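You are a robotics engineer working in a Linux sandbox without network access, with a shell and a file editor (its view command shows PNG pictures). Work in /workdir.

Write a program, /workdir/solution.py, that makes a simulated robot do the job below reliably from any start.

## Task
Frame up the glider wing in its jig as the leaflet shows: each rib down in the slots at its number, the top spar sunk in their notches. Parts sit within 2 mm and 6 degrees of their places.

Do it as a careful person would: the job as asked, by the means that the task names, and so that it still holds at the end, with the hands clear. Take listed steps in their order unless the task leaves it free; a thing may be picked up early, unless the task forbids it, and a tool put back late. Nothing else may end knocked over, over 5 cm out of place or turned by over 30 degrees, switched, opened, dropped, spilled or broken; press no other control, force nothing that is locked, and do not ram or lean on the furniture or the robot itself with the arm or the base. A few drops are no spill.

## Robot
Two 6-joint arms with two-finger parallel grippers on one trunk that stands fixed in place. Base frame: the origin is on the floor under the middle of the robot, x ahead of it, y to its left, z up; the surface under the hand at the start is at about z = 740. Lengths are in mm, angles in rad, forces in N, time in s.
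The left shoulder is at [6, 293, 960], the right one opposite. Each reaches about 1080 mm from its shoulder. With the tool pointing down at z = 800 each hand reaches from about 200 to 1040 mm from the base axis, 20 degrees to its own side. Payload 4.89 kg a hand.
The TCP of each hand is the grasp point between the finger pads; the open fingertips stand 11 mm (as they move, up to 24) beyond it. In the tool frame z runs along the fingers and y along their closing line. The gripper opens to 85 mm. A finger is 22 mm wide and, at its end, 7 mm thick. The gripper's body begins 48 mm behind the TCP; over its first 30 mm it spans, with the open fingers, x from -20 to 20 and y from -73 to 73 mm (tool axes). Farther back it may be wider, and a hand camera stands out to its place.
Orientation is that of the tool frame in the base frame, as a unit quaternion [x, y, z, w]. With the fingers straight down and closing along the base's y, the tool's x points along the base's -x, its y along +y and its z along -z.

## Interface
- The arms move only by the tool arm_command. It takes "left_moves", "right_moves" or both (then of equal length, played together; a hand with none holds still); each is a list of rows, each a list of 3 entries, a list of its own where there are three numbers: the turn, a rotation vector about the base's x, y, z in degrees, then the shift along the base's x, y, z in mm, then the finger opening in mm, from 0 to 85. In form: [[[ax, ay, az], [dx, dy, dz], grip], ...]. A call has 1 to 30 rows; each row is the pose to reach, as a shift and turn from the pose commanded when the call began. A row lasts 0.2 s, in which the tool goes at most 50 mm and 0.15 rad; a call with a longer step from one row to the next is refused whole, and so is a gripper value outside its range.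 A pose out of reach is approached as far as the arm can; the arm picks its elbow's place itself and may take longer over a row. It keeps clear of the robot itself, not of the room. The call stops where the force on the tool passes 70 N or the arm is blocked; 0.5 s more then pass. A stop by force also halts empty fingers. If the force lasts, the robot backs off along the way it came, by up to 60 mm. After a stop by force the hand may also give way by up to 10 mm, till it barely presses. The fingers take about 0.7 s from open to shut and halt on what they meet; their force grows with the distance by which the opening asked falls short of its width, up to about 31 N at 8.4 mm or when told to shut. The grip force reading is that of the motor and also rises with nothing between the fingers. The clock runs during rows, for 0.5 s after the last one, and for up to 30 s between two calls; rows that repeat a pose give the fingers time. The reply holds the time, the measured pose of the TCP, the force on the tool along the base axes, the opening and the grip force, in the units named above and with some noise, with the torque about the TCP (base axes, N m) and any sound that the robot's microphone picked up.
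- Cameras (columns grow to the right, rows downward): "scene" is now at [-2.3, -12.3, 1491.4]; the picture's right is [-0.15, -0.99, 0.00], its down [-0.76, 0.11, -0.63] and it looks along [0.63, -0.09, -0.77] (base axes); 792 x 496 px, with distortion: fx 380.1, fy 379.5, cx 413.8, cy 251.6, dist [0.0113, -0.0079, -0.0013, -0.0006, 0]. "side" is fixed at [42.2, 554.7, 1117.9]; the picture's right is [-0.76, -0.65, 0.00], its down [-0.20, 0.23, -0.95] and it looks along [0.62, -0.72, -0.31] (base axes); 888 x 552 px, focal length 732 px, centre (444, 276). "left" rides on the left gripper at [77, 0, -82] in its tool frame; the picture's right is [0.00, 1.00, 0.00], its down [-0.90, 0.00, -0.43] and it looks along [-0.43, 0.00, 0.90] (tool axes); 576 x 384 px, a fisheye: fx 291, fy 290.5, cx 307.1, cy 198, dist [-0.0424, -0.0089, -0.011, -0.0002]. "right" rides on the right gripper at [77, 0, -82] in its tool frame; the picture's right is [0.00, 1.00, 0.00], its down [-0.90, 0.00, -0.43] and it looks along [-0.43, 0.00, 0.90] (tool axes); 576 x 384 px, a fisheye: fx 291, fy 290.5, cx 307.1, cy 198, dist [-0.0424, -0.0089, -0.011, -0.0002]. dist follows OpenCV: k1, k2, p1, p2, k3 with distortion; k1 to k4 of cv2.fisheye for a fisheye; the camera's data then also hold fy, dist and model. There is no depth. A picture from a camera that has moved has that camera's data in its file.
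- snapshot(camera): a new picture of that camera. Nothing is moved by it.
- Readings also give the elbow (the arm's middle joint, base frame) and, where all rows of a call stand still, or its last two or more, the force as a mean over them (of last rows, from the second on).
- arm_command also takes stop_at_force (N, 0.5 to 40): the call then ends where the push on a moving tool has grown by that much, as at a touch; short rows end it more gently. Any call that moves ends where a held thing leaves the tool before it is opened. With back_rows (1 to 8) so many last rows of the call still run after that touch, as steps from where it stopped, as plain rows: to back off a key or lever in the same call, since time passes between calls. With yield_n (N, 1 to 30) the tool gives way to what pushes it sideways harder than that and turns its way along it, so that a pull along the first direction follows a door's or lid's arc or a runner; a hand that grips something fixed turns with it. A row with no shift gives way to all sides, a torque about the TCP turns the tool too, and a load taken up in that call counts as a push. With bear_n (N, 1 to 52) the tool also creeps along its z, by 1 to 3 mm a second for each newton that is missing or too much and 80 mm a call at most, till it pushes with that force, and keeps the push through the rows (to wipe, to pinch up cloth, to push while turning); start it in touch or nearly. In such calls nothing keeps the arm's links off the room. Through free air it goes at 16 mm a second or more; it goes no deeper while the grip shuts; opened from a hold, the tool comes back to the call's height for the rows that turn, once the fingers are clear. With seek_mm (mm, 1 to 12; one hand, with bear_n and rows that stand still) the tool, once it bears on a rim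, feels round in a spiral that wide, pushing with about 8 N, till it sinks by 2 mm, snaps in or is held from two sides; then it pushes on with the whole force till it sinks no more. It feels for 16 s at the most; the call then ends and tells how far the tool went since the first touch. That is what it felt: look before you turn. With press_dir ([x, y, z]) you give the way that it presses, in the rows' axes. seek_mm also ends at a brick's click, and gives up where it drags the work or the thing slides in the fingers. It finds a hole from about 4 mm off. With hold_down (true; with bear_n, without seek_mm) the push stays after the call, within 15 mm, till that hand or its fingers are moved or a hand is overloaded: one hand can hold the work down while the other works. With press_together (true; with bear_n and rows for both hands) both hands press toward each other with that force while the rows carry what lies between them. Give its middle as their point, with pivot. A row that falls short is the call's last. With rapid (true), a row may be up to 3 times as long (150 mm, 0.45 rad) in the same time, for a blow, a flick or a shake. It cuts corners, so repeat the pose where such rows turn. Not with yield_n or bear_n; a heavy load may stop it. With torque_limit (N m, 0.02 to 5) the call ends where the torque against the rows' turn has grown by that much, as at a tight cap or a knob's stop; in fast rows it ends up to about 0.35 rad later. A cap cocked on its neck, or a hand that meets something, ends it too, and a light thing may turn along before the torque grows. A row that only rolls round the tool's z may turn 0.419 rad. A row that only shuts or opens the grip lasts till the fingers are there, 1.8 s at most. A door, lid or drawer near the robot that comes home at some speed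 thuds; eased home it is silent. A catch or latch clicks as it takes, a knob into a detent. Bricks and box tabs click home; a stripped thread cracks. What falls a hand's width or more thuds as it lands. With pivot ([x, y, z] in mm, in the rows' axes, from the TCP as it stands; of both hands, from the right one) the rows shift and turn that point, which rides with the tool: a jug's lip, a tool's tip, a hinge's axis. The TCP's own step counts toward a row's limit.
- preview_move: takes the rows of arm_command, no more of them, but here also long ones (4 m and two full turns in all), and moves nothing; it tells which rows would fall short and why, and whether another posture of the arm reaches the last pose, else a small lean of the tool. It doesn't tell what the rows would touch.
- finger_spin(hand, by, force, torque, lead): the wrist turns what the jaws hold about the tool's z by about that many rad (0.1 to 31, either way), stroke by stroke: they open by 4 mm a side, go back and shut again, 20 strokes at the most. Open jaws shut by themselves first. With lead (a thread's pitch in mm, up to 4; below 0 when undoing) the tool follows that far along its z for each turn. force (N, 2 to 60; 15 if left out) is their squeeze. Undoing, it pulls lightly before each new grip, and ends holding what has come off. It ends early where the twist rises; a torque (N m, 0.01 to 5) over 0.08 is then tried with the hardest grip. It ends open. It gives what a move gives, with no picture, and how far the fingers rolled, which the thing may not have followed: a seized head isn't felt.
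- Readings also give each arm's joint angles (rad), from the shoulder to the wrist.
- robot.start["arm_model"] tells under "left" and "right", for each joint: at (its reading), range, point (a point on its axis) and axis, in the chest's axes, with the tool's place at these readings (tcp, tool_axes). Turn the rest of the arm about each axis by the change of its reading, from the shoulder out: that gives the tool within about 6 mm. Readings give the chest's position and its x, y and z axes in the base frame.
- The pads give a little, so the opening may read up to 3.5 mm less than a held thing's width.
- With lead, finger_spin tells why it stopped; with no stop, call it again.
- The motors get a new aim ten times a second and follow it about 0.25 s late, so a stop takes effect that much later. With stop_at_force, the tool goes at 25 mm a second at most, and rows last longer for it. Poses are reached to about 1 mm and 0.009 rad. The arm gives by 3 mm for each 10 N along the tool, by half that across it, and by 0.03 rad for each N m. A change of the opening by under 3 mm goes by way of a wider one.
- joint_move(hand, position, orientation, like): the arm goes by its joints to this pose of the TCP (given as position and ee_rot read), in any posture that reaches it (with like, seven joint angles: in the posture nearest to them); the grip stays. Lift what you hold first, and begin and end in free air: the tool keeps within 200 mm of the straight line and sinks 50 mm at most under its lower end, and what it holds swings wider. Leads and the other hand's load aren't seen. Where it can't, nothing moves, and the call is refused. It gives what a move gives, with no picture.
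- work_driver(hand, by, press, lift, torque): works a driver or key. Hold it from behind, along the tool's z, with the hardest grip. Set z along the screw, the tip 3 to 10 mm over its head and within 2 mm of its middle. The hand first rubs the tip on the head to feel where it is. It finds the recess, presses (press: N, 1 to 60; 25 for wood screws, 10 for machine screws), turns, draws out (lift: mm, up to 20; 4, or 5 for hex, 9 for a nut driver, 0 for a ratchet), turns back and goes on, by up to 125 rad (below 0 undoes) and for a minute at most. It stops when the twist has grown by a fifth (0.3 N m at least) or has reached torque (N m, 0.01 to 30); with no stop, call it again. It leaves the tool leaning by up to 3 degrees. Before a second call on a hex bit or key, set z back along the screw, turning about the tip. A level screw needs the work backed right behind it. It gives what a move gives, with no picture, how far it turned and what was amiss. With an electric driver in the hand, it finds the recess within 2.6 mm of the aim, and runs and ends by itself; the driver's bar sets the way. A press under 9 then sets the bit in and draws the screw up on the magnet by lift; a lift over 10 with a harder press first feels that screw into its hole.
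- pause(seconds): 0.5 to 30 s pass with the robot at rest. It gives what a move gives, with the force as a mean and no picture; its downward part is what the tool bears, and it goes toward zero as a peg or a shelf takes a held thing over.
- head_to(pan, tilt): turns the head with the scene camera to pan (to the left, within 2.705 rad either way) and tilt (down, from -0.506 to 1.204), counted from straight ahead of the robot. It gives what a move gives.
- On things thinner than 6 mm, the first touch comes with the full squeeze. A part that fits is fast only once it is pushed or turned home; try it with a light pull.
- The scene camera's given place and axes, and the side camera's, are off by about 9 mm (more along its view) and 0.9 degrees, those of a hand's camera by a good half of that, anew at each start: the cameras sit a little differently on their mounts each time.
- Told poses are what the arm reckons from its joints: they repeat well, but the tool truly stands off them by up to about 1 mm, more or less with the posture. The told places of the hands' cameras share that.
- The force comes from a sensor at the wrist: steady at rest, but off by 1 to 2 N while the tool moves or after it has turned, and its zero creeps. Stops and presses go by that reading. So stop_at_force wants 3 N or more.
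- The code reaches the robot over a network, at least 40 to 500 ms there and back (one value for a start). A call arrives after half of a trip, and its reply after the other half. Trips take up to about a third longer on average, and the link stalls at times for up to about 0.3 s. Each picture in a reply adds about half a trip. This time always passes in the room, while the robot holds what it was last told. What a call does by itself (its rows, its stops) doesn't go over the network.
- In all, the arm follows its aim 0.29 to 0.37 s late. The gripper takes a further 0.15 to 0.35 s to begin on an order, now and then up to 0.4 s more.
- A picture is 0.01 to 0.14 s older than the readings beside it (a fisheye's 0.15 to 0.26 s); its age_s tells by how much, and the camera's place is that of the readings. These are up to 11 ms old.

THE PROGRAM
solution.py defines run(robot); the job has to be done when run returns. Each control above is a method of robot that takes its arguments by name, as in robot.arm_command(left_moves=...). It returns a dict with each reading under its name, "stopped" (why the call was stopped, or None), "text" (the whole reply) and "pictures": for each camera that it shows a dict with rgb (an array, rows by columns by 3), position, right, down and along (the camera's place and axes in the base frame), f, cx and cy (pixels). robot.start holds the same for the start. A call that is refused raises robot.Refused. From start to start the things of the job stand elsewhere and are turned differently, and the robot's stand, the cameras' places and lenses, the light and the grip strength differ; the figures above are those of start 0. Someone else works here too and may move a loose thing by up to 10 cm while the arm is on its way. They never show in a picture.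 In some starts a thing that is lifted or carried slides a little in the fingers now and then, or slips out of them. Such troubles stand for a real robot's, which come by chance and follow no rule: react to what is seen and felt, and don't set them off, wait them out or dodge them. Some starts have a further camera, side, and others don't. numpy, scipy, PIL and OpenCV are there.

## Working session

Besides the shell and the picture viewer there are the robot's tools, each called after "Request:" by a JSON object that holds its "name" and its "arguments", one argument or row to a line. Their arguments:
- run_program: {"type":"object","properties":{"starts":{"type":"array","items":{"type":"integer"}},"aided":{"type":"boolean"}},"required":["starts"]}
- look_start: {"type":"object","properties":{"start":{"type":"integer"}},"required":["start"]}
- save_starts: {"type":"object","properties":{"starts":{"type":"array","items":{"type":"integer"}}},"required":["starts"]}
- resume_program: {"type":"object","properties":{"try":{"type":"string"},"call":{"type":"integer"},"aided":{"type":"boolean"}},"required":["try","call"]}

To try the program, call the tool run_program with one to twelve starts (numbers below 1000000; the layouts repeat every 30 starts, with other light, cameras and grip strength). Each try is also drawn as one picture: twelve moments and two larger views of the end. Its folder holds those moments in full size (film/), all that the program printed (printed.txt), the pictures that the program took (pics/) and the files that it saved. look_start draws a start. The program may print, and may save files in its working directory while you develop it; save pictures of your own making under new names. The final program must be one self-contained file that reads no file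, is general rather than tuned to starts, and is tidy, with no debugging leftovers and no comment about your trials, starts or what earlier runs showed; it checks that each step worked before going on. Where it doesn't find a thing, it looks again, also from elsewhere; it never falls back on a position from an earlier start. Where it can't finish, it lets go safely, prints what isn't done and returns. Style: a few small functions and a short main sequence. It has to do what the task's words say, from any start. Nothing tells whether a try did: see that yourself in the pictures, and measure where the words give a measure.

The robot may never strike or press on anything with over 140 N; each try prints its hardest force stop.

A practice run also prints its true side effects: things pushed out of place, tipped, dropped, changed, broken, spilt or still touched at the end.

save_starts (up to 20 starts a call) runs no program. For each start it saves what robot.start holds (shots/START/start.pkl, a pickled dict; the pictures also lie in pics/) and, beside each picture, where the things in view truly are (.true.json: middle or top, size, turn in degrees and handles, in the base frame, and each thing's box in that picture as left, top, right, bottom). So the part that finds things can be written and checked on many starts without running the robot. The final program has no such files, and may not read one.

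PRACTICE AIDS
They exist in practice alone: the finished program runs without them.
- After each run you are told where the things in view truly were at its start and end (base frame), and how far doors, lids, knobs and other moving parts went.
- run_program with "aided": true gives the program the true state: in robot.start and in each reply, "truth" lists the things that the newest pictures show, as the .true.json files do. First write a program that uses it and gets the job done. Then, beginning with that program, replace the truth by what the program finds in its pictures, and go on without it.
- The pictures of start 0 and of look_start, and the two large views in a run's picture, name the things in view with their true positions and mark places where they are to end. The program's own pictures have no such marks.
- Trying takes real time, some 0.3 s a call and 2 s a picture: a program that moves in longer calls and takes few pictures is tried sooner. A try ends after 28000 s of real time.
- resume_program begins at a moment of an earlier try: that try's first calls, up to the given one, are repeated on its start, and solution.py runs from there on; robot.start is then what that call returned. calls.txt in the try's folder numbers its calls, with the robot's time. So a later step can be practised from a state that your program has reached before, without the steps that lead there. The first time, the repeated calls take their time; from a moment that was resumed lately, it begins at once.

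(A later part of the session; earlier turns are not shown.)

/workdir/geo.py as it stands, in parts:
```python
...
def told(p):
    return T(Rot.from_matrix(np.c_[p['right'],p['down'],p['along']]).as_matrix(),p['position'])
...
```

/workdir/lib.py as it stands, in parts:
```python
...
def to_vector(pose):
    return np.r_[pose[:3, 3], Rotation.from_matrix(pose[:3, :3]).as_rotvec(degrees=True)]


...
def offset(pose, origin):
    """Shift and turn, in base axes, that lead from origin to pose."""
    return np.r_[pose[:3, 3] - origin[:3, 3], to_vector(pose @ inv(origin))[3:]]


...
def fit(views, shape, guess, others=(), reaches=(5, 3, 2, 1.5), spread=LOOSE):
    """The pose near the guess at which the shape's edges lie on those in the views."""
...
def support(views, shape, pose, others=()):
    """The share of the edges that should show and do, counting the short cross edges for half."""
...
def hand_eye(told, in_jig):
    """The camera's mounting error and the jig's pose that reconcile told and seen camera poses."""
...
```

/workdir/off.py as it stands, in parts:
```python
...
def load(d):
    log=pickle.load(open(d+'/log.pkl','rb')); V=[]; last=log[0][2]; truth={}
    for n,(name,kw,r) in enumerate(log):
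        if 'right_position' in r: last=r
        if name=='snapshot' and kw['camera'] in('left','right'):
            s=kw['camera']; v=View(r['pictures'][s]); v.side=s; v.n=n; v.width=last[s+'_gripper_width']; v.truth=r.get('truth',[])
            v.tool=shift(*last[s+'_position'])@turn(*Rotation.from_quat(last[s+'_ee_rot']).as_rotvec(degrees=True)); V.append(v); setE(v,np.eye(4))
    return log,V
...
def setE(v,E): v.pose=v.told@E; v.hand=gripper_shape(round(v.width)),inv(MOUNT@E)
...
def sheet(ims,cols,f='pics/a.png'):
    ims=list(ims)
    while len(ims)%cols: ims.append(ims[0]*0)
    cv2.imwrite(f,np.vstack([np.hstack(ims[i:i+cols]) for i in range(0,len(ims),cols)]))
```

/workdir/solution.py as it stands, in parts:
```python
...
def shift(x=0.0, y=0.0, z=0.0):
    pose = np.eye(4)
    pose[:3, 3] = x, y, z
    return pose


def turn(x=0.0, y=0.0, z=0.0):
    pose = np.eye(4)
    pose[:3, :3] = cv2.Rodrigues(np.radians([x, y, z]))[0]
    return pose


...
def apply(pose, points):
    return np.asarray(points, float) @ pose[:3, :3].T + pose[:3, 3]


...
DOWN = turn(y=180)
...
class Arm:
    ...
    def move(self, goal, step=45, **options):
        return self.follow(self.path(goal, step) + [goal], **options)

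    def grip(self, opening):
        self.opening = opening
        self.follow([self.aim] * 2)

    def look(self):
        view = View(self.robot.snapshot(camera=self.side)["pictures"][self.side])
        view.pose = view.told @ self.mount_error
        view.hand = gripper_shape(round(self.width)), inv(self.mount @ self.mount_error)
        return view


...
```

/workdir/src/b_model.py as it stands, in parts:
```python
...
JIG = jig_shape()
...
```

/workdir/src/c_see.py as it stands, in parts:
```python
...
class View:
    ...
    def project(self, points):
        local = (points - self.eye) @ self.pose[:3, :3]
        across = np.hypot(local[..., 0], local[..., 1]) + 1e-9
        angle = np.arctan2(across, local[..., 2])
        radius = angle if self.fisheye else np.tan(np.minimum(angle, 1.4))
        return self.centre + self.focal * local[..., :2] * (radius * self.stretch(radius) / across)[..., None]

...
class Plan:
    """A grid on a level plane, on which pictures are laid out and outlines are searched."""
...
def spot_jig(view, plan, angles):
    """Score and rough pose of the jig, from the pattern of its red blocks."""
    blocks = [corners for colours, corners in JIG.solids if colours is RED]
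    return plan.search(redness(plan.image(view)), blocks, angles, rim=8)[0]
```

```bash
cd /workdir && cat src/c_see.py src/c_zfit.py
```

```text
# ---------------------------------------------------------------- pictures

class View:
    """A picture with its camera."""

    def __init__(self, picture):
        self.rgb = np.asarray(picture["rgb"], np.float32)
        self.light = 255 * (self.rgb / 255) ** 1.4
        self.focal = np.array([picture["f"], picture.get("fy", picture["f"])])
        self.centre = np.array([picture["cx"], picture["cy"]])
        self.fisheye = picture.get("model") == "fisheye"
        self.dist = np.asarray(picture.get("dist", np.zeros(4)))[:4 if self.fisheye else 2]
        self.told = shift(*picture["position"])
        self.told[:3, :3] = Rotation.from_matrix(np.c_[picture["right"], picture["down"], picture["along"]]).as_matrix()
        self.pose = self.told
        self.hand = None

    @property
    def eye(self):
        return self.pose[:3, 3]

    def stretch(self, radius):
        return np.polyval(np.r_[self.dist[::-1], 1], np.minimum(radius, 1.25) ** 2)

    def project(self, points):
        local = (points - self.eye) @ self.pose[:3, :3]
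        across = np.hypot(local[..., 0], local[..., 1]) + 1e-9
        angle = np.arctan2(across, local[..., 2])
        radius = angle if self.fisheye else np.tan(np.minimum(angle, 1.4))
        return self.centre + self.focal * local[..., :2] * (radius * self.stretch(radius) / across)[..., None]

    def scene(self, things):
        """The things together with the camera's own gripper."""
        return [*things, (self.hand[0], self.pose @ self.hand[1])]

    def covers(self, pixels):
        inside = ((pixels > 4) & (pixels < np.array(self.rgb.shape[1::-1]) - 5)).all(-1)
        return inside & (norm(pixels - self.centre, axis=-1) < self.focal[0] * (0.96 if self.fisheye else 2))


class Plan:
    """A grid on a level plane, on which pictures are laid out and outlines are searched."""

    def __init__(self, centre, half_x, half_y, cell):
        self.cell = cell
        x, y = np.meshgrid(np.arange(-half_x, half_x, cell), np.arange(-half_y, half_y, cell))
        self.points = np.dstack([x, y, 0 * x]) + np.asarray(centre, float)

    def image(self, view):
        pixels = view.project(self.points).astype(np.float32)
        return cv2.remap(view.rgb, pixels, None, cv2.INTER_LINEAR) * view.covers(pixels)[..., None]

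    def kernel(self, outlines, angle, rim):
        """Mean over the turned outlines less the mean over a rim around them."""
        flat = [apply(turn(z=angle), corners)[:, :2] / self.cell for corners in outlines]
        reach = max(1, round(rim / self.cell))
        half = np.abs(np.concatenate(flat)).max(0).astype(int) + reach + 2
        inner = np.zeros(2 * half[::-1] + 1, np.float32)
        for corners in flat:
            cv2.fillConvexPoly(inner, cv2.convexHull(np.int32((corners + half) * 16)), 1, shift=4)
        outer = cv2.dilate(inner, cv2.getStructuringElement(cv2.MORPH_ELLIPSE, (2 * reach + 1,) * 2)) - inner
        return inner / inner.sum() - outer / outer.sum()

    def search(self, likeness, outlines, angles, count=1, rim=4):
        """The best (score, pose) of outlines on a map of how much each cell looks like the thing."""
        found = []
        for angle in angles:
            score = cv2.filter2D(np.float32(likeness), -1, self.kernel(outlines, angle, rim), borderType=cv2.BORDER_CONSTANT)
            for _ in range(count):
                _, top, _, cell = cv2.minMaxLoc(score)
                found.append((top, shift(*self.points[cell[::-1]]) @ turn(z=angle)))
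                cv2.ellipse(score, (cell, (200 / self.cell, 14 / self.cell), angle), -1, -1)
        return sorted(found, key=lambda match: -match[0])


def redness(rgb):
    return np.clip(np.log((rgb[..., 0] + 10) / (rgb[..., 1] + 10)) - 0.2, 0, 0.4) / 0.4


def spot_jig(view, plan, angles):
    """Score and rough pose of the jig, from the pattern of its red blocks."""
    blocks = [corners for colours, corners in JIG.solids if colours is RED]
    return plan.search(redness(plan.image(view)), blocks, angles, rim=8)[0]


# ---------------------------------------------------------------- fitting models to pictures

def entry(planes, eye, rays):
    """Where rays enter a convex solid (inf for a miss), and through which face."""
    slope = planes[:, :3] @ rays.T + 1e-12
    depth = -(planes[:, :3] @ eye + planes[:, 3])[:, None] / slope
    fronts = np.where(slope < 0, depth, 0)
    near = fronts.max(0)
    return np.where(near < np.where(slope > 0, depth, np.inf).min(0), near, np.inf), fronts.argmax(0)


def cast(things, eye, rays):
    """Depth and expected colour along each ray; the colour is nan where no thing is met."""
    depth, colour = np.full(len(rays), 1e4), np.full((len(rays), 3), np.nan)
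    for shape, pose in things:
        origin, local = apply(inv(pose), eye), rays @ pose[:3, :3]
        near = np.flatnonzero(entry(shape.bounds, origin, local)[0] < depth)
        for ((top, side), _), planes in zip(shape.solids, shape.planes if len(near) else []):
            reach, face = entry(planes, origin, local[near])
            hit = reach < depth[near]
            upward = np.clip(1.3 * planes[face[hit], :3] @ pose[2, :3], 0, 1)[:, None]
            depth[near[hit]], colour[near[hit]] = reach[hit], upward * top + (1 - upward) * side
    return depth, colour


class Outline:
    """The edge points of a shape that a view should show, with the colour step expected across each."""

    def __init__(self, view, shape, pose, others, margin=1.8):
        points, tangents = apply(pose, shape.points), shape.tangents @ pose[:3, :3].T
        rays, scene = unit(points - view.eye), view.scene([(shape, pose), *others])
        index = np.flatnonzero(view.covers(view.project(points)) & (np.abs((rays * tangents).sum(1)) < 0.93))
        index = index[cast(scene, view.eye, rays[index])[0] > norm(points[index] - view.eye, axis=1) - 0.3]
        across = unit(np.cross(rays[index], tangents[index])) / view.focal[0]
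        probes = rays[index] + np.array([-margin, -0.2, 0.2, margin])[:, None, None] * across
        depth, colour = cast(scene, view.eye, probes.reshape(-1, 3))
        depth, colour = depth.reshape(4, -1), colour.reshape(4, -1, 3)
        steps = norm(np.diff(np.where(np.isnan(colour), MAT[0], colour), axis=0), axis=2)
        steps = np.maximum(steps, 36.0 * (np.abs(np.diff(depth, axis=0)) > [[25], [4], [25]]))
        clean = (steps[1] > 35) & (np.maximum(steps[0], steps[2]) < 0.45 * steps[1])
        self.view, self.colours = view, colour[1:3, clean]
        self.points, self.tangents = shape.points[index[clean]], shape.tangents[index[clean]]

    def profiles(self, pose, offsets):
        """Strength of the picture's edges across each point, and how well their colour steps agree."""
        pixels = self.view.project(apply(pose, self.points))
        along = unit(self.view.project(apply(pose, self.points + 0.1 * self.tangents)) - pixels)
        normals = along[:, ::-1] * [-1, 1]
        grid = pixels[:, None] + offsets[:, None] * normals[:, None]
        light = sum(cv2.remap(self.view.light, np.float32(grid + k * along[:, None]), None, cv2.INTER_CUBIC)
                    for k in (-0.6, 0.6)) / 2
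        slope = ndimage.gaussian_filter1d(light, 2.5, axis=1, order=1) * 4
        seen = 255 * (np.maximum(light, 0) / 255) ** (1 / 1.4)
        colours = np.where(np.isnan(self.colours), seen[:, [0, -1]].transpose(1, 0, 2), self.colours)
        step = colours[1] - colours[0]
        step /= np.maximum(norm(step, axis=1, keepdims=True), 80)
        agreement = np.clip(1.2 - norm(step, axis=1)[:, None] + (unit(slope) * step[:, None]).sum(2), 0, 1)
        return pixels, normals, norm(slope, axis=2), agreement

    def match(self, pose, reach):
        """Find each point's edge within reach pixels of where the pose puts it."""
        offsets = np.arange(-reach - 2, reach + 2.01, 0.25)
        pixels, self.normals, strength, agreement = self.profiles(pose, offsets)
        peaks = (strength >= ndimage.maximum_filter1d(strength, 3, axis=1)) & (np.abs(offsets) <= reach)
        merit = peaks * strength * agreement
        best, rows = (merit * np.exp(-0.5 * (offsets / reach) ** 2)).argmax(1), np.arange(len(pixels))
        before, peak, after = (strength[rows, best + k] for k in (-1, 0, 1))
        exact = offsets[best] + np.clip(0.125 * (before - after) / np.minimum(before - 2 * peak + after, -1e-6), -1, 1)
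        self.found = pixels + exact[:, None] * self.normals
        self.trust = np.clip((merit[rows, best] - 2) / 5, 0, 1)

    def misses(self, pose):
        return ((self.view.project(apply(pose, self.points)) - self.found) * self.normals).sum(1)


def outlines(views, shape, pose, others, margin=1.8):
    made = [Outline(view, shape, pose, others, margin) for view in views]
    return [outline for outline in made if len(outline.points)]


def solve(misses, trust, start, spread, tolerance):
    """Robust least squares for a change that is expected to be zero within its spread."""
    change = np.array(start, float)
    base = misses(change)
    slopes = np.array([misses(change + 0.01 * axis) - base for axis in np.eye(len(change))]).T / 0.01
    prior = np.diag(1 / np.square(spread))
    for _ in range(8):
        miss = base + slopes @ (change - start)
        weighted = slopes.T * trust / (1 + (miss / tolerance) ** 2)
        change -= np.linalg.solve(weighted @ slopes + prior, weighted @ miss + prior @ change)
    return change


LOOSE = (10, 10, 10, 10, 10, 10)


def fit(views, shape, guess, others=(), reaches=(5, 3, 2, 1.5), spread=LOOSE):
    """The pose near the guess at which the shape's edges lie on those in the views."""
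    change = np.zeros(6)
    for reach in reaches:
        pose = guess @ from_vector(change)
        seen = outlines(views, shape, pose, others, 1.8 if reach < 4 else 0.6)
        for outline in seen:
            outline.match(pose, reach)
        if seen:
            change = solve(lambda c: np.concatenate([o.misses(guess @ from_vector(c)) for o in seen]),
                           np.concatenate([o.trust for o in seen]), change, spread, reach / 4)
    return guess @ from_vector(change)


def support(views, shape, pose, others=()):
    """The share of the edges that should show and do, counting the short cross edges for half."""
    seen = outlines(views, shape, pose, others)
    for outline in seen:
        outline.match(pose, 2.5)
    if sum(len(outline.points) for outline in seen) < 12:
        return 0.0
    hits = np.concatenate([o.trust * np.exp(-o.misses(pose) ** 2) for o in seen])
    lengthwise = np.concatenate([np.abs(o.tangents[:, 0]) > 0.8 for o in seen])
    return np.mean([(hits[group].sum() + 4 * hits.mean() ** 2) / (group.sum() + 4) for group in (lengthwise, ~lengthwise)])


def camera_in_jig(view, jig, others=(), reaches=(5, 3, 2, 1.5)):
    """The camera's pose in the jig's frame, from the picture; None if the jig's edges do not fit."""
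    seen_at = fit([view], JIG, jig, others, reaches, (5, 5, 5, 1, 1, 2))
    return inv(seen_at) @ view.pose if support([view], JIG, seen_at, others) > 0.45 else None


def hand_eye(told, in_jig):
    """The camera's mounting error and the jig's pose that reconcile told and seen camera poses."""
    rough = levelled(told[0] @ inv(in_jig[0]))

    def misses(x):
        gaps = [to_vector(inv(rough @ from_vector(x[6:]) @ seen) @ pose @ from_vector(x[:6]))
                for pose, seen in zip(told, in_jig)]
        return np.r_[(np.array(gaps) * [1, 1, 1, 4, 4, 4]).ravel(), 0.03 * x[:3]]

    x = least_squares(misses, np.zeros(12), loss="soft_l1").x
    return from_vector(x[:6]), rough @ from_vector(x[6:])
```

```bash
cd /workdir && cat src/d_arm.py src/z_dev.py exp.py off.py t2.py
```

```text
# ---------------------------------------------------------------- arms

def yaw_and_lean(tool):
    """Split the tool's attitude into a turn about the vertical and a lean away from it."""
    axis = np.cross([0, 0, -1], tool[:3, 2])
    lean = unit(axis) * np.degrees(np.arctan2(norm(axis), -tool[2, 2]))
    return (heading(turn(*-lean) @ tool @ DOWN) + 165) % 360 - 165, lean


class Arm:
    def __init__(self, robot, side):
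        self.robot, self.side, self.reply = robot, side, robot.start
        self.aim = self.pose
        self.opening = min(85.0, self.width)
        self.mount = inv(self.pose) @ View(robot.start["pictures"][side]).told
        self.mount_error = np.eye(4)

    def read(self, name):
        return np.array(self.reply[f"{self.side}_{name}"], float)

    @property
    def pose(self):
        attitude = Rotation.from_quat(self.read("ee_rot")).as_rotvec(degrees=True)
        return shift(*self.read("position")) @ turn(*attitude)

    @property
    def width(self):
        return float(self.read("gripper_width"))

    def path(self, goal, step):
        """Poses on the way to the goal; the wrist never turns through its end stop."""
        (yaw0, lean0), (yaw1, lean1) = yaw_and_lean(self.aim), yaw_and_lean(goal)
        start, end = np.r_[self.aim[:3, 3], lean0, yaw0], np.r_[goal[:3, 3], lean1, yaw1]
        way = end - start
        count = int(max(norm(way[:3]) / step, (norm(way[3:6]) + abs(way[6])) / 8)) + 1
        return [from_vector(v[:6]) @ turn(z=v[6]) @ DOWN for v in np.linspace(start, end, count + 1)[1:]]

    def rows(self, poses):
        steps = [offset(pose, self.aim) for pose in poses]
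        return {f"{self.side}_moves": [[s[3:].tolist(), s[:3].tolist(), float(self.opening)] for s in steps]}

    def follow(self, poses, **options):
        """Go through the poses; tell whether the last one was reached."""
        for first in range(0, len(poses), 20):
            chunk = poses[first:first + 20]
            self.reply = self.robot.arm_command(**self.rows(chunk), **options)
            miss = offset(self.pose, chunk[-1])
            if self.reply["stopped"] or norm(miss[:3]) > 4 or norm(miss[3:]) > 2.5:
                self.aim = self.pose
                return False
            self.aim = chunk[-1]
        return True

    def move(self, goal, step=45, **options):
        return self.follow(self.path(goal, step) + [goal], **options)

    def grip(self, opening):
        self.opening = opening
        self.follow([self.aim] * 2)

    def look(self):
        view = View(self.robot.snapshot(camera=self.side)["pictures"][self.side])
        view.pose = view.told @ self.mount_error
        view.hand = gripper_shape(round(self.width)), inv(self.mount @ self.mount_error)
        return view




# ---- development recorder
import pickle as _pk, time as _tm, traceback as _tb
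_run = run
class _Rec:
    def __init__(s, robot):
        s._r = robot; s.start = robot.start; s.Refused = robot.Refused; s.log = [('start', {}, robot.start)]; s.truth = {}
    def __getattr__(s, name):
        def call(**kw):
            r = getattr(s._r, name)(**kw); s.log.append((name, kw, r))
            extra = [l for l in r['text'].split('\n') if l and l != 'taken' and not l.startswith(('t:', 'left_', 'right_', 'left joints', 'right joints', 'chest', 'head'))]
            if extra and name != 'preview_move': print(f'  [{len(s.log)-1}]', ' | '.join(extra)[:230])
            return r
        return call
def run(robot):
    global REC
    REC = _Rec(robot); t = _tm.process_time()
    try: _run(REC)
    except Exception: print(_tb.format_exc())
    _pk.dump(REC.log, open('log.pkl', 'wb'))
    print('cpu', round(_tm.process_time() - t), 'calls', len(REC.log), 'pics', sum(l[0] == 'snapshot' for l in REC.log))
def above(point, yaw, lean=0.0):
    return shift(*point) @ turn(z=yaw) @ turn(y=lean) @ DOWN
def eye_at(arm, point, yaw, lean):
    return above(point, yaw, lean) @ shift(*-arm.mount[:3, 3])
def run(robot):
    L, A = Arm(robot, 'left'), Arm(robot, 'right')
    L.move(above((330, 400, 1020), -45, -25))
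    sc, J = spot_jig(View(robot.snapshot(camera='scene')['pictures']['scene']), Plan((650,0,760),450,750,3), range(0,360,3))
    J = shift(*J[:3,3])
    for pose in [eye_at(A, apply(J,(30,-240,300)), 90, 20), eye_at(A, apply(J,(30,-40,300)), 90, 20),
                 above(apply(J,(30,0,130)), 90), above(apply(J,(30,0,130)), 0), above(apply(J,(30,0,130)), -90),
                 eye_at(A, apply(J,(30,40,300)), -90, 20), eye_at(A, apply(J,(0,240,300)), -90, 20), eye_at(A, apply(J,(-100,0,300)), 0, 20)]:
        if not A.move(pose): print('short', to_vector(pose).round())
        A.look()
import os,pickle,time,glob,sys
os.system('cat src/[a-y]_*.py > lib.py')
from lib import *
np.set_printoptions(suppress=True,precision=2,linewidth=170)
def load(d):
    log=pickle.load(open(d+'/log.pkl','rb')); V=[]; last=log[0][2]; truth={}
    for n,(name,kw,r) in enumerate(log):
        if 'right_position' in r: last=r
        if name=='snapshot' and kw['camera'] in('left','right'):
            s=kw['camera']; v=View(r['pictures'][s]); v.side=s; v.n=n; v.width=last[s+'_gripper_width']; v.truth=r.get('truth',[])
            v.tool=shift(*last[s+'_position'])@turn(*Rotation.from_quat(last[s+'_ee_rot']).as_rotvec(degrees=True)); V.append(v); setE(v,np.eye(4))
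    return log,V
MOUNT=shift(77,0,-82); MOUNT[:3,:3]=Rotation.from_matrix(np.c_[[0,1,0],[-.903,0,-.4293],[-.4293,0,.903]]).as_matrix()
def setE(v,E): v.pose=v.told@E; v.hand=gripper_shape(round(v.width)),inv(MOUNT@E)
def overlay(v,items,others=(),sc=2,gam=0.8):
    a=cv2.resize(np.uint8(255*(v.rgb[...,::-1]/255)**gam),None,fx=sc,fy=sc,interpolation=cv2.INTER_CUBIC)
    for k,(sh,p) in enumerate(items):
        for o in outlines([v],sh,p,[*others,*items[:k],*items[k+1:]]):
            o.match(p,2.5); h=o.trust*np.exp(-o.misses(p)**2)
            for u,g in zip(v.project(apply(p,o.points)),h): cv2.circle(a,tuple(int(round(x)) for x in (u+0.5)*sc-0.5),1,(0,255,0) if g>0.5 else (255,0,255),-1)
    return np.ascontiguousarray(a[::-1,::-1])
def sheet(ims,cols,f='pics/a.png'):
    ims=list(ims)
    while len(ims)%cols: ims.append(ims[0]*0)
    cv2.imwrite(f,np.vstack([np.hstack(ims[i:i+cols]) for i in range(0,len(ims),cols)]))
from off import *
out={}
for d in sorted(glob.glob('runs/007_*')):
    log,V=load(d); t=time.time()
    sc,J=spot_jig(View(log[2][2]['pictures']['scene']),Plan((650,0,760),450,750,3),range(-9,10,3))
    told=[];seen=[];su=[]
    for v in V:
        sc,J1=spot_jig(v,Plan(J[:3,3],170,210,1.5),[-2,0,2])
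        P=fit([v],JIG,J1,(),(8,6,4,3,2,1.5),(5,5,5,1,1,2)); su.append(support([v],JIG,P))
        if su[-1]>0.45: told.append(v.told);seen.append(inv(P)@v.pose)
    E,J=hand_eye(told,seen); out[d]=E,J
    res=np.array([offset(a@E@inv(b),J) for a,b in zip(told,seen)])
    print(d[-2:],np.array(su),to_vector(E),to_vector(J),abs(res).max(0),round(time.time()-t))
m=np.array([to_vector(inv(MOUNT)@inv(v.tool)@v.told) for v in V]);print(m)
pickle.dump(out,open('cal7.pkl','wb'))
for v in V:setE(v,E)
ims=[overlay(v,[(JIG,J)],sc=1.5) for v in (V[0],V[3],V[6],V[7])]
v=V[3];P=apply(v.pose@v.hand[1],v.hand[0].points)
for u in v.project(P): cv2.circle(ims[1],(int(863-u[0]*1.5),int(575-u[1]*1.5)),1,(0,255,255),-1)
sheet(ims,2)
```

View /workdir/start0/pics/000_scene.png

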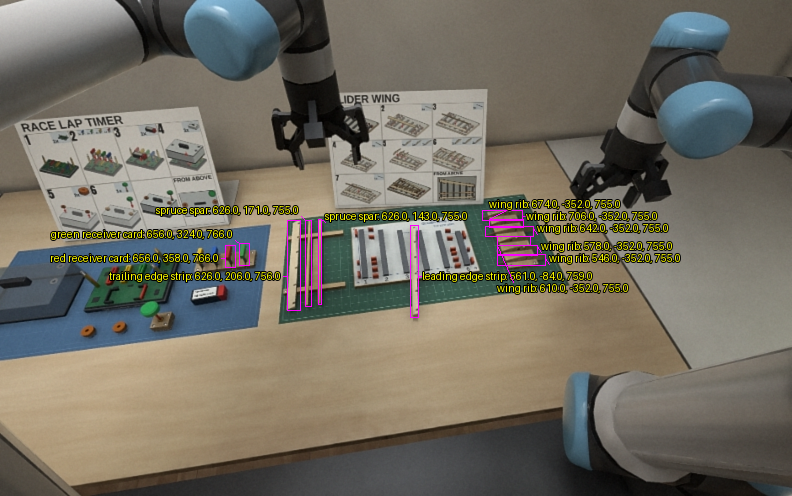

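```bash
cd /workdir && ls runs runs/007_start30 && cat > t3.py <<'E'
from off import *
log,V=load('runs/007_start42')
sheet([np.uint8(v.rgb[::-1,::-1,::-1]) for v in V],3)
for t in V[3].truth: print(t)
print(log[3][2]['text'])
print(log[0][2]['pictures']['right'].keys())
E
OMP_NUM_THREADS=1 python3 t3.py
```

```text
runs:
003_start4
004_start3
005_start4
006_start4
007_start30
007_start32
007_start37
007_start38
007_start42
007_start43
007_start44
007_start51
007_start52
007_start56
007_start57
007_start59

runs/007_start30:
calls.txt
film
film.png
log.pkl
pics
printed.txt
solution.py
{'name': 'leading edge strip', 'centre': [793.0, -94.0, 756.0], 'size': [270.0, 13.0, 14.0], 'yaw': 71.0, 'tilt': 10, 'foot_top_z': [740.0, 772.0]}
{'name': 'spruce spar', 'centre': [676.0, 93.0, 755.0], 'size': [270.0, 6.0, 6.0], 'yaw': 0.0, 'tilt': 0, 'foot_top_z': [752.0, 758.0]}
{'name': 'spruce spar', 'centre': [676.0, 121.0, 755.0], 'size': [270.0, 6.0, 6.0], 'yaw': 0.0, 'tilt': 0, 'foot_top_z': [752.0, 758.0]}
{'name': 'trailing edge strip', 'centre': [676.0, 156.0, 756.0], 'size': [270.0, 69.0, 7.0], 'yaw': 10.0, 'tilt': 0, 'foot_top_z': [752.0, 759.0]}
{'name': 'wing rib', 'centre': [692.0, -402.0, 755.0], 'size': [3.0, 129.0, 21.0], 'yaw': 0.0, 'tilt': 0, 'foot_top_z': [744.0, 765.0]}
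{'name': 'wing rib', 'centre': [596.0, -402.0, 755.0], 'size': [3.0, 120.0, 21.0], 'yaw': 0.0, 'tilt': 0, 'foot_top_z': [744.0, 765.0]}
{'name': 'wing rib', 'centre': [756.0, -402.0, 755.0], 'size': [3.0, 111.0, 21.0], 'yaw': 0.0, 'tilt': 0, 'foot_top_z': [744.0, 765.0]}
{'name': 'wing rib', 'centre': [628.0, -402.0, 755.0], 'size': [3.0, 102.0, 21.0], 'yaw': 0.0, 'tilt': 0, 'foot_top_z': [744.0, 765.0]}
{'name': 'wing rib', 'centre': [724.0, -402.0, 755.0], 'size': [3.0, 93.0, 21.0], 'yaw': 0.0, 'tilt': 0, 'foot_top_z': [744.0, 765.0]}
{'name': 'wing rib', 'centre': [660.0, -402.0, 755.0], 'size': [3.0, 84.0, 21.0], 'yaw': 0.0, 'tilt': 0, 'foot_top_z': [744.0, 765.0]}
{'name': 'wing leaflet', 'centre': [968.0, -145.0, 873.0], 'size': [420.0, 193.0, 265.0], 'yaw': -91.0, 'tilt': 0, 'foot_top_z': [740.0, 1005.0]}
{'name': 'timer antenna', 'centre': [551.0, 435.0, 776.0], 'size': [34.0, 34.0, 65.0], 'yaw': 90.0, 'tilt': 0, 'foot_top_z': [744.0, 809.0]}
{'name': 'thumb nut', 'centre': [551.0, 525.0, 746.0], 'size': [25.0, 25.0, 13.0], 'yaw': 90.0, 'tilt': 0, 'foot_top_z': [740.0, 753.0]}
{'name': 'timer battery', 'centre': [606.0, 345.0, 752.0], 'size': [72.0, 30.0, 24.0], 'yaw': -86.0, 'tilt': 0, 'foot_top_z': [740.0, 764.0]}
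{'name': 'green receiver card', 'centre': [706.0, 274.0, 766.0], 'size': [9.0, 40.0, 43.0], 'yaw': -90.0, 'tilt': 1, 'foot_top_z': [744.0, 787.0]}
t: 7.5
left_position: [329.5, 399.8, 1020.1]
left_ee_rot: [0.372, 0.903, -0.082, 0.2]
left_force: [-1.3, 0.8, -0.2]
left_moment: [-0.16, -0.25, -0.01]
left_gripper_width: 85.1
left_gripper_force: 0.0
left_joint angles: [-0.977, -0.916, 0.0, 2.412, 1.408, 1.141, -1.778]
left_elbow: [-122.9, 135.9, 1218.0]
right_position: [668.2, -352.0, 956.1]
right_ee_rot: [0.697, -0.696, 0.123, 0.124]
right_force: [-3.1, -0.3, 0.4]
right_moment: [0.06, -0.37, 0.2]
right_gripper_width: 85.1
right_gripper_force: 0.0
right_joint angles: [0.028, 0.384, 0.0, 1.634, 2.005, 1.922, -1.541]
right_elbow: [218.8, -408.0, 1354.1]
right joints allow a turn about the tool's z of: [4.538, -1.396]
chest position: [-0.1, -0.0, 960.2]
chest axes: [[1.0, 0.0001, 0.0001], [-0.0001, 1.0, 0.0], [-0.0001, 0.0, 1.0]]
head pan, tilt: [-0.211, 0.841]
dict_keys(['position', 'right', 'down', 'along', 'f', 'cx', 'cy', 'fy', 'dist', 'model', 'age_s', 'rgb'])
```

View /workdir/pics/a.png

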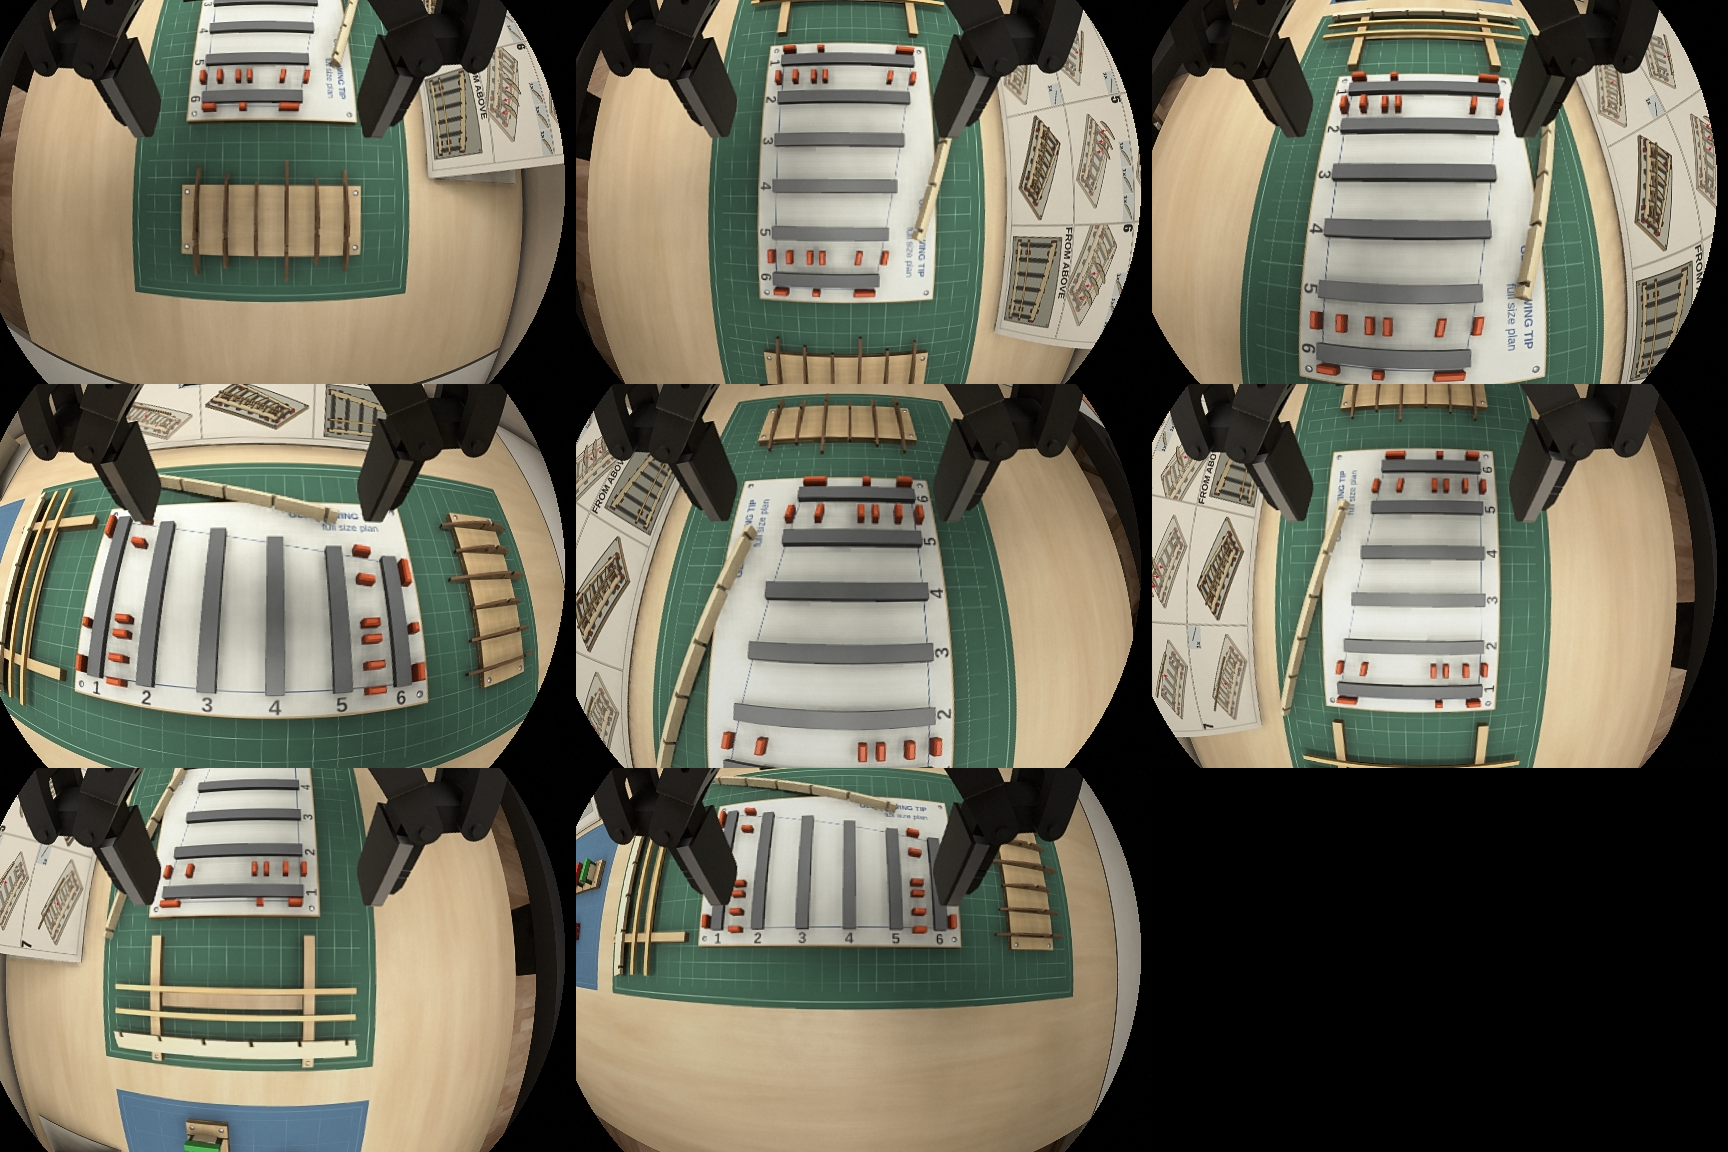

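```bash
cd /workdir && cp exp.py exp_survey.py && cat > exp.py <<'E'
def above(point, yaw, lean=0.0, roll=0):
    return shift(*point) @ turn(z=yaw) @ turn(x=roll, y=lean) @ DOWN
def eye_at(arm, point, yaw, lean, roll=0):
    return above(point, yaw, lean, roll) @ shift(*-arm.mount[:3, 3])
def run(robot):
    L, A = Arm(robot, 'left'), Arm(robot, 'right')
    L.move(above((330, 400, 1020), -45, -25))
    J = shift(595,-89,760)
    for t in robot.start['truth']:
        if t['name']=='wing rib' and t['size'][1]>125: J=shift(t['centre'][0]-47,t['centre'][1]+263,760)
    for yaw,lean,roll in [(90,0,0),(0,0,30),(0,0,-30),(-90,0,0)]:
        A.move(above(apply(J,(10,0,110)),yaw,lean,roll)); A.look()
    for k,x in enumerate([47,-49,111,-17,79,15]):
        Ln=129-9*k; y=-263-Ln/2+45.6
        A.opening=16
        A.move(above(apply(J,(x,y,90)),90)); A.move(above(apply(J,(x,y,16.5)),90),step=20); A.grip(0)
        A.move(above(apply(J,(x,y,90)),90))
        p=np.array([(-105,-270),(-105,-130),(-105,10),(-105,130),(-10,-180),(100,-180)][k],float)
        yaw=90 if k<4 else 0
        q=p+([8,0] if k<4 else [0,-8])
        A.move(above(apply(J,(*q,90)),yaw))
        foot=shift(*apply(J,(*q,-15)))@turn(z=yaw)@turn(x=-25)@shift(z=32.5)@DOWN
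        A.move(shift(z=50)@foot); A.move(foot,step=15); A.grip(30); A.move(shift(z=70)@foot)
        A.opening=85
        A.move(eye_at(A,apply(J,(*(p+([0,10] if k<4 else [10,0])),115)),yaw,22)); A.look()
        A.move(shift(z=60)@A.aim); A.look()
E
cat src/[a-y]_*.py exp.py src/z_dev.py > solution.py
```

```text
(no output)
```

Request:
{"name": "run_program", "arguments": {
  "starts": [4],
  "aided": true
}}

```text
start 4: the program ran to its end; ended at 137 s after 88 calls; force stops 0; side effects: none; picture: runs/008_start4/film.png
truly, at the start (base frame, mm): leading edge strip middle [626.0, 109.0, 759.0], turned 0.0 degrees; spruce spar middle [626.0, 143.0, 755.0], turned 0.0 degrees; spruce spar middle [626.0, 171.0, 755.0], turned 0.0 degrees; trailing edge strip middle [626.0, 206.0, 756.0], turned 10.0 degrees; wing rib middle [642.0, -352.0, 755.0], turned 0.0 degrees; wing rib middle [546.0, -352.0, 755.0], turned 0.0 degrees; wing rib middle [706.0, -352.0, 755.0], turned 0.0 degrees; wing rib middle [578.0, -352.0, 755.0], turned 0.0 degrees; wing rib middle [674.0, -352.0, 755.0], turned 0.0 degrees; wing rib middle [610.0, -352.0, 755.0], turned 0.0 degrees; green receiver card middle [656.0, 324.0, 766.0], turned -90.0 degrees; red receiver card middle [656.0, 358.0, 766.0], turned -90.0 degrees; blue receiver card middle [656.0, 392.0, 766.0], turned -90.0 degrees; timer battery middle [556.0, 395.0, 752.0], turned -86.0 degrees; yellow receiver card middle [656.0, 426.0, 766.0], turned -90.0 degrees; timer antenna middle [501.0, 485.0, 776.0], turned 90.0 degrees
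truly, at the end (base frame, mm): leading edge strip middle [626.0, 109.0, 759.0], turned 0.0 degrees; spruce spar middle [626.0, 143.0, 755.0], turned 0.0 degrees; spruce spar middle [626.0, 171.0, 755.0], turned 0.0 degrees; trailing edge strip middle [626.0, 206.0, 756.0], turned 10.0 degrees; wing rib middle [489.0, -340.0, 741.0], turned 144.0 degrees; wing rib middle [490.0, -205.0, 741.0], turned 168.0 degrees; wing rib middle [488.0, -69.0, 741.0], turned 156.0 degrees; wing rib middle [491.0, 47.0, 741.0], turned 154.0 degrees; wing rib middle [587.0, -270.0, 741.0], turned 67.0 degrees; wing rib middle [692.0, -269.0, 741.0], turned 78.0 degrees; wing leaflet middle [911.0, -189.0, 873.0], turned -92.0 degrees; timer antenna middle [501.0, 485.0, 776.0], turned 90.0 degrees; timer battery middle [556.0, 395.0, 752.0], turned -86.0 degrees; thumb nut middle [501.0, 575.0, 746.0], turned 90.0 degrees; blue receiver card middle [656.0, 392.0, 766.0], turned -90.0 degrees; yellow receiver card middle [656.0, 426.0, 766.0], turned -90.0 degrees
cpu 0 calls 89 pics 16
```

```bash
cd /workdir && cat > t3.py <<'E'
from off import *
log,V=load('runs/008_start4')
J=shift(595,-89,760);told=[];seen=[]
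for v in V[:4]:
    sc,J1=spot_jig(v,Plan(J[:3,3],170,210,1.5),[-2,0,2])
    P=fit([v],JIG,J1,(),(8,6,4,3,2,1.5),(5,5,5,1,1,2)); print(support([v],JIG,P)); told.append(v.told);seen.append(inv(P)@v.pose)
E,J=hand_eye(told,seen); print(to_vector(E),to_vector(J)); print(np.array([offset(a@E@inv(b),J) for a,b in zip(told,seen)]))
pickle.dump((E,J),open('cal8.pkl','wb'))
for v in V:setE(v,E)
C=[(489,-340,144),(490,-205,168),(488,-69,156),(491,47,154),(587,-270,67),(692,-269,78)]
ims=[]
for k,(x,y,a) in enumerate(C):
    v=V[4+2*k]; pl=Plan((0,0,0),72,18,0.125); pl.points=apply(shift(x,y,743)@turn(z=a-90),pl.points)
    ims.append(np.uint8(cv2.remap(v.rgb,v.project(pl.points).astype(np.float32),None,cv2.INTER_CUBIC).clip(0,255))[::-1,:,::-1])
sheet(ims,1)
E
OMP_NUM_THREADS=1 python3 t3.py
```

```text
0.8922793011633677
0.9254847823378944
0.9283799931346899
0.914344836517379
[-4.48 -0.93  1.65  0.33 -0.4   0.68] [593.86 -89.18 761.27   0.1    0.03  -0.05]
[[-0.01  0.18  0.41  0.12  0.02 -0.06]
 [ 0.2   0.04 -0.21 -0.07  0.01  0.09]
 [-0.29  0.03  0.09 -0.03  0.04 -0.03]
 [ 0.1  -0.05 -0.23  0.01 -0.07  0.  ]]
```

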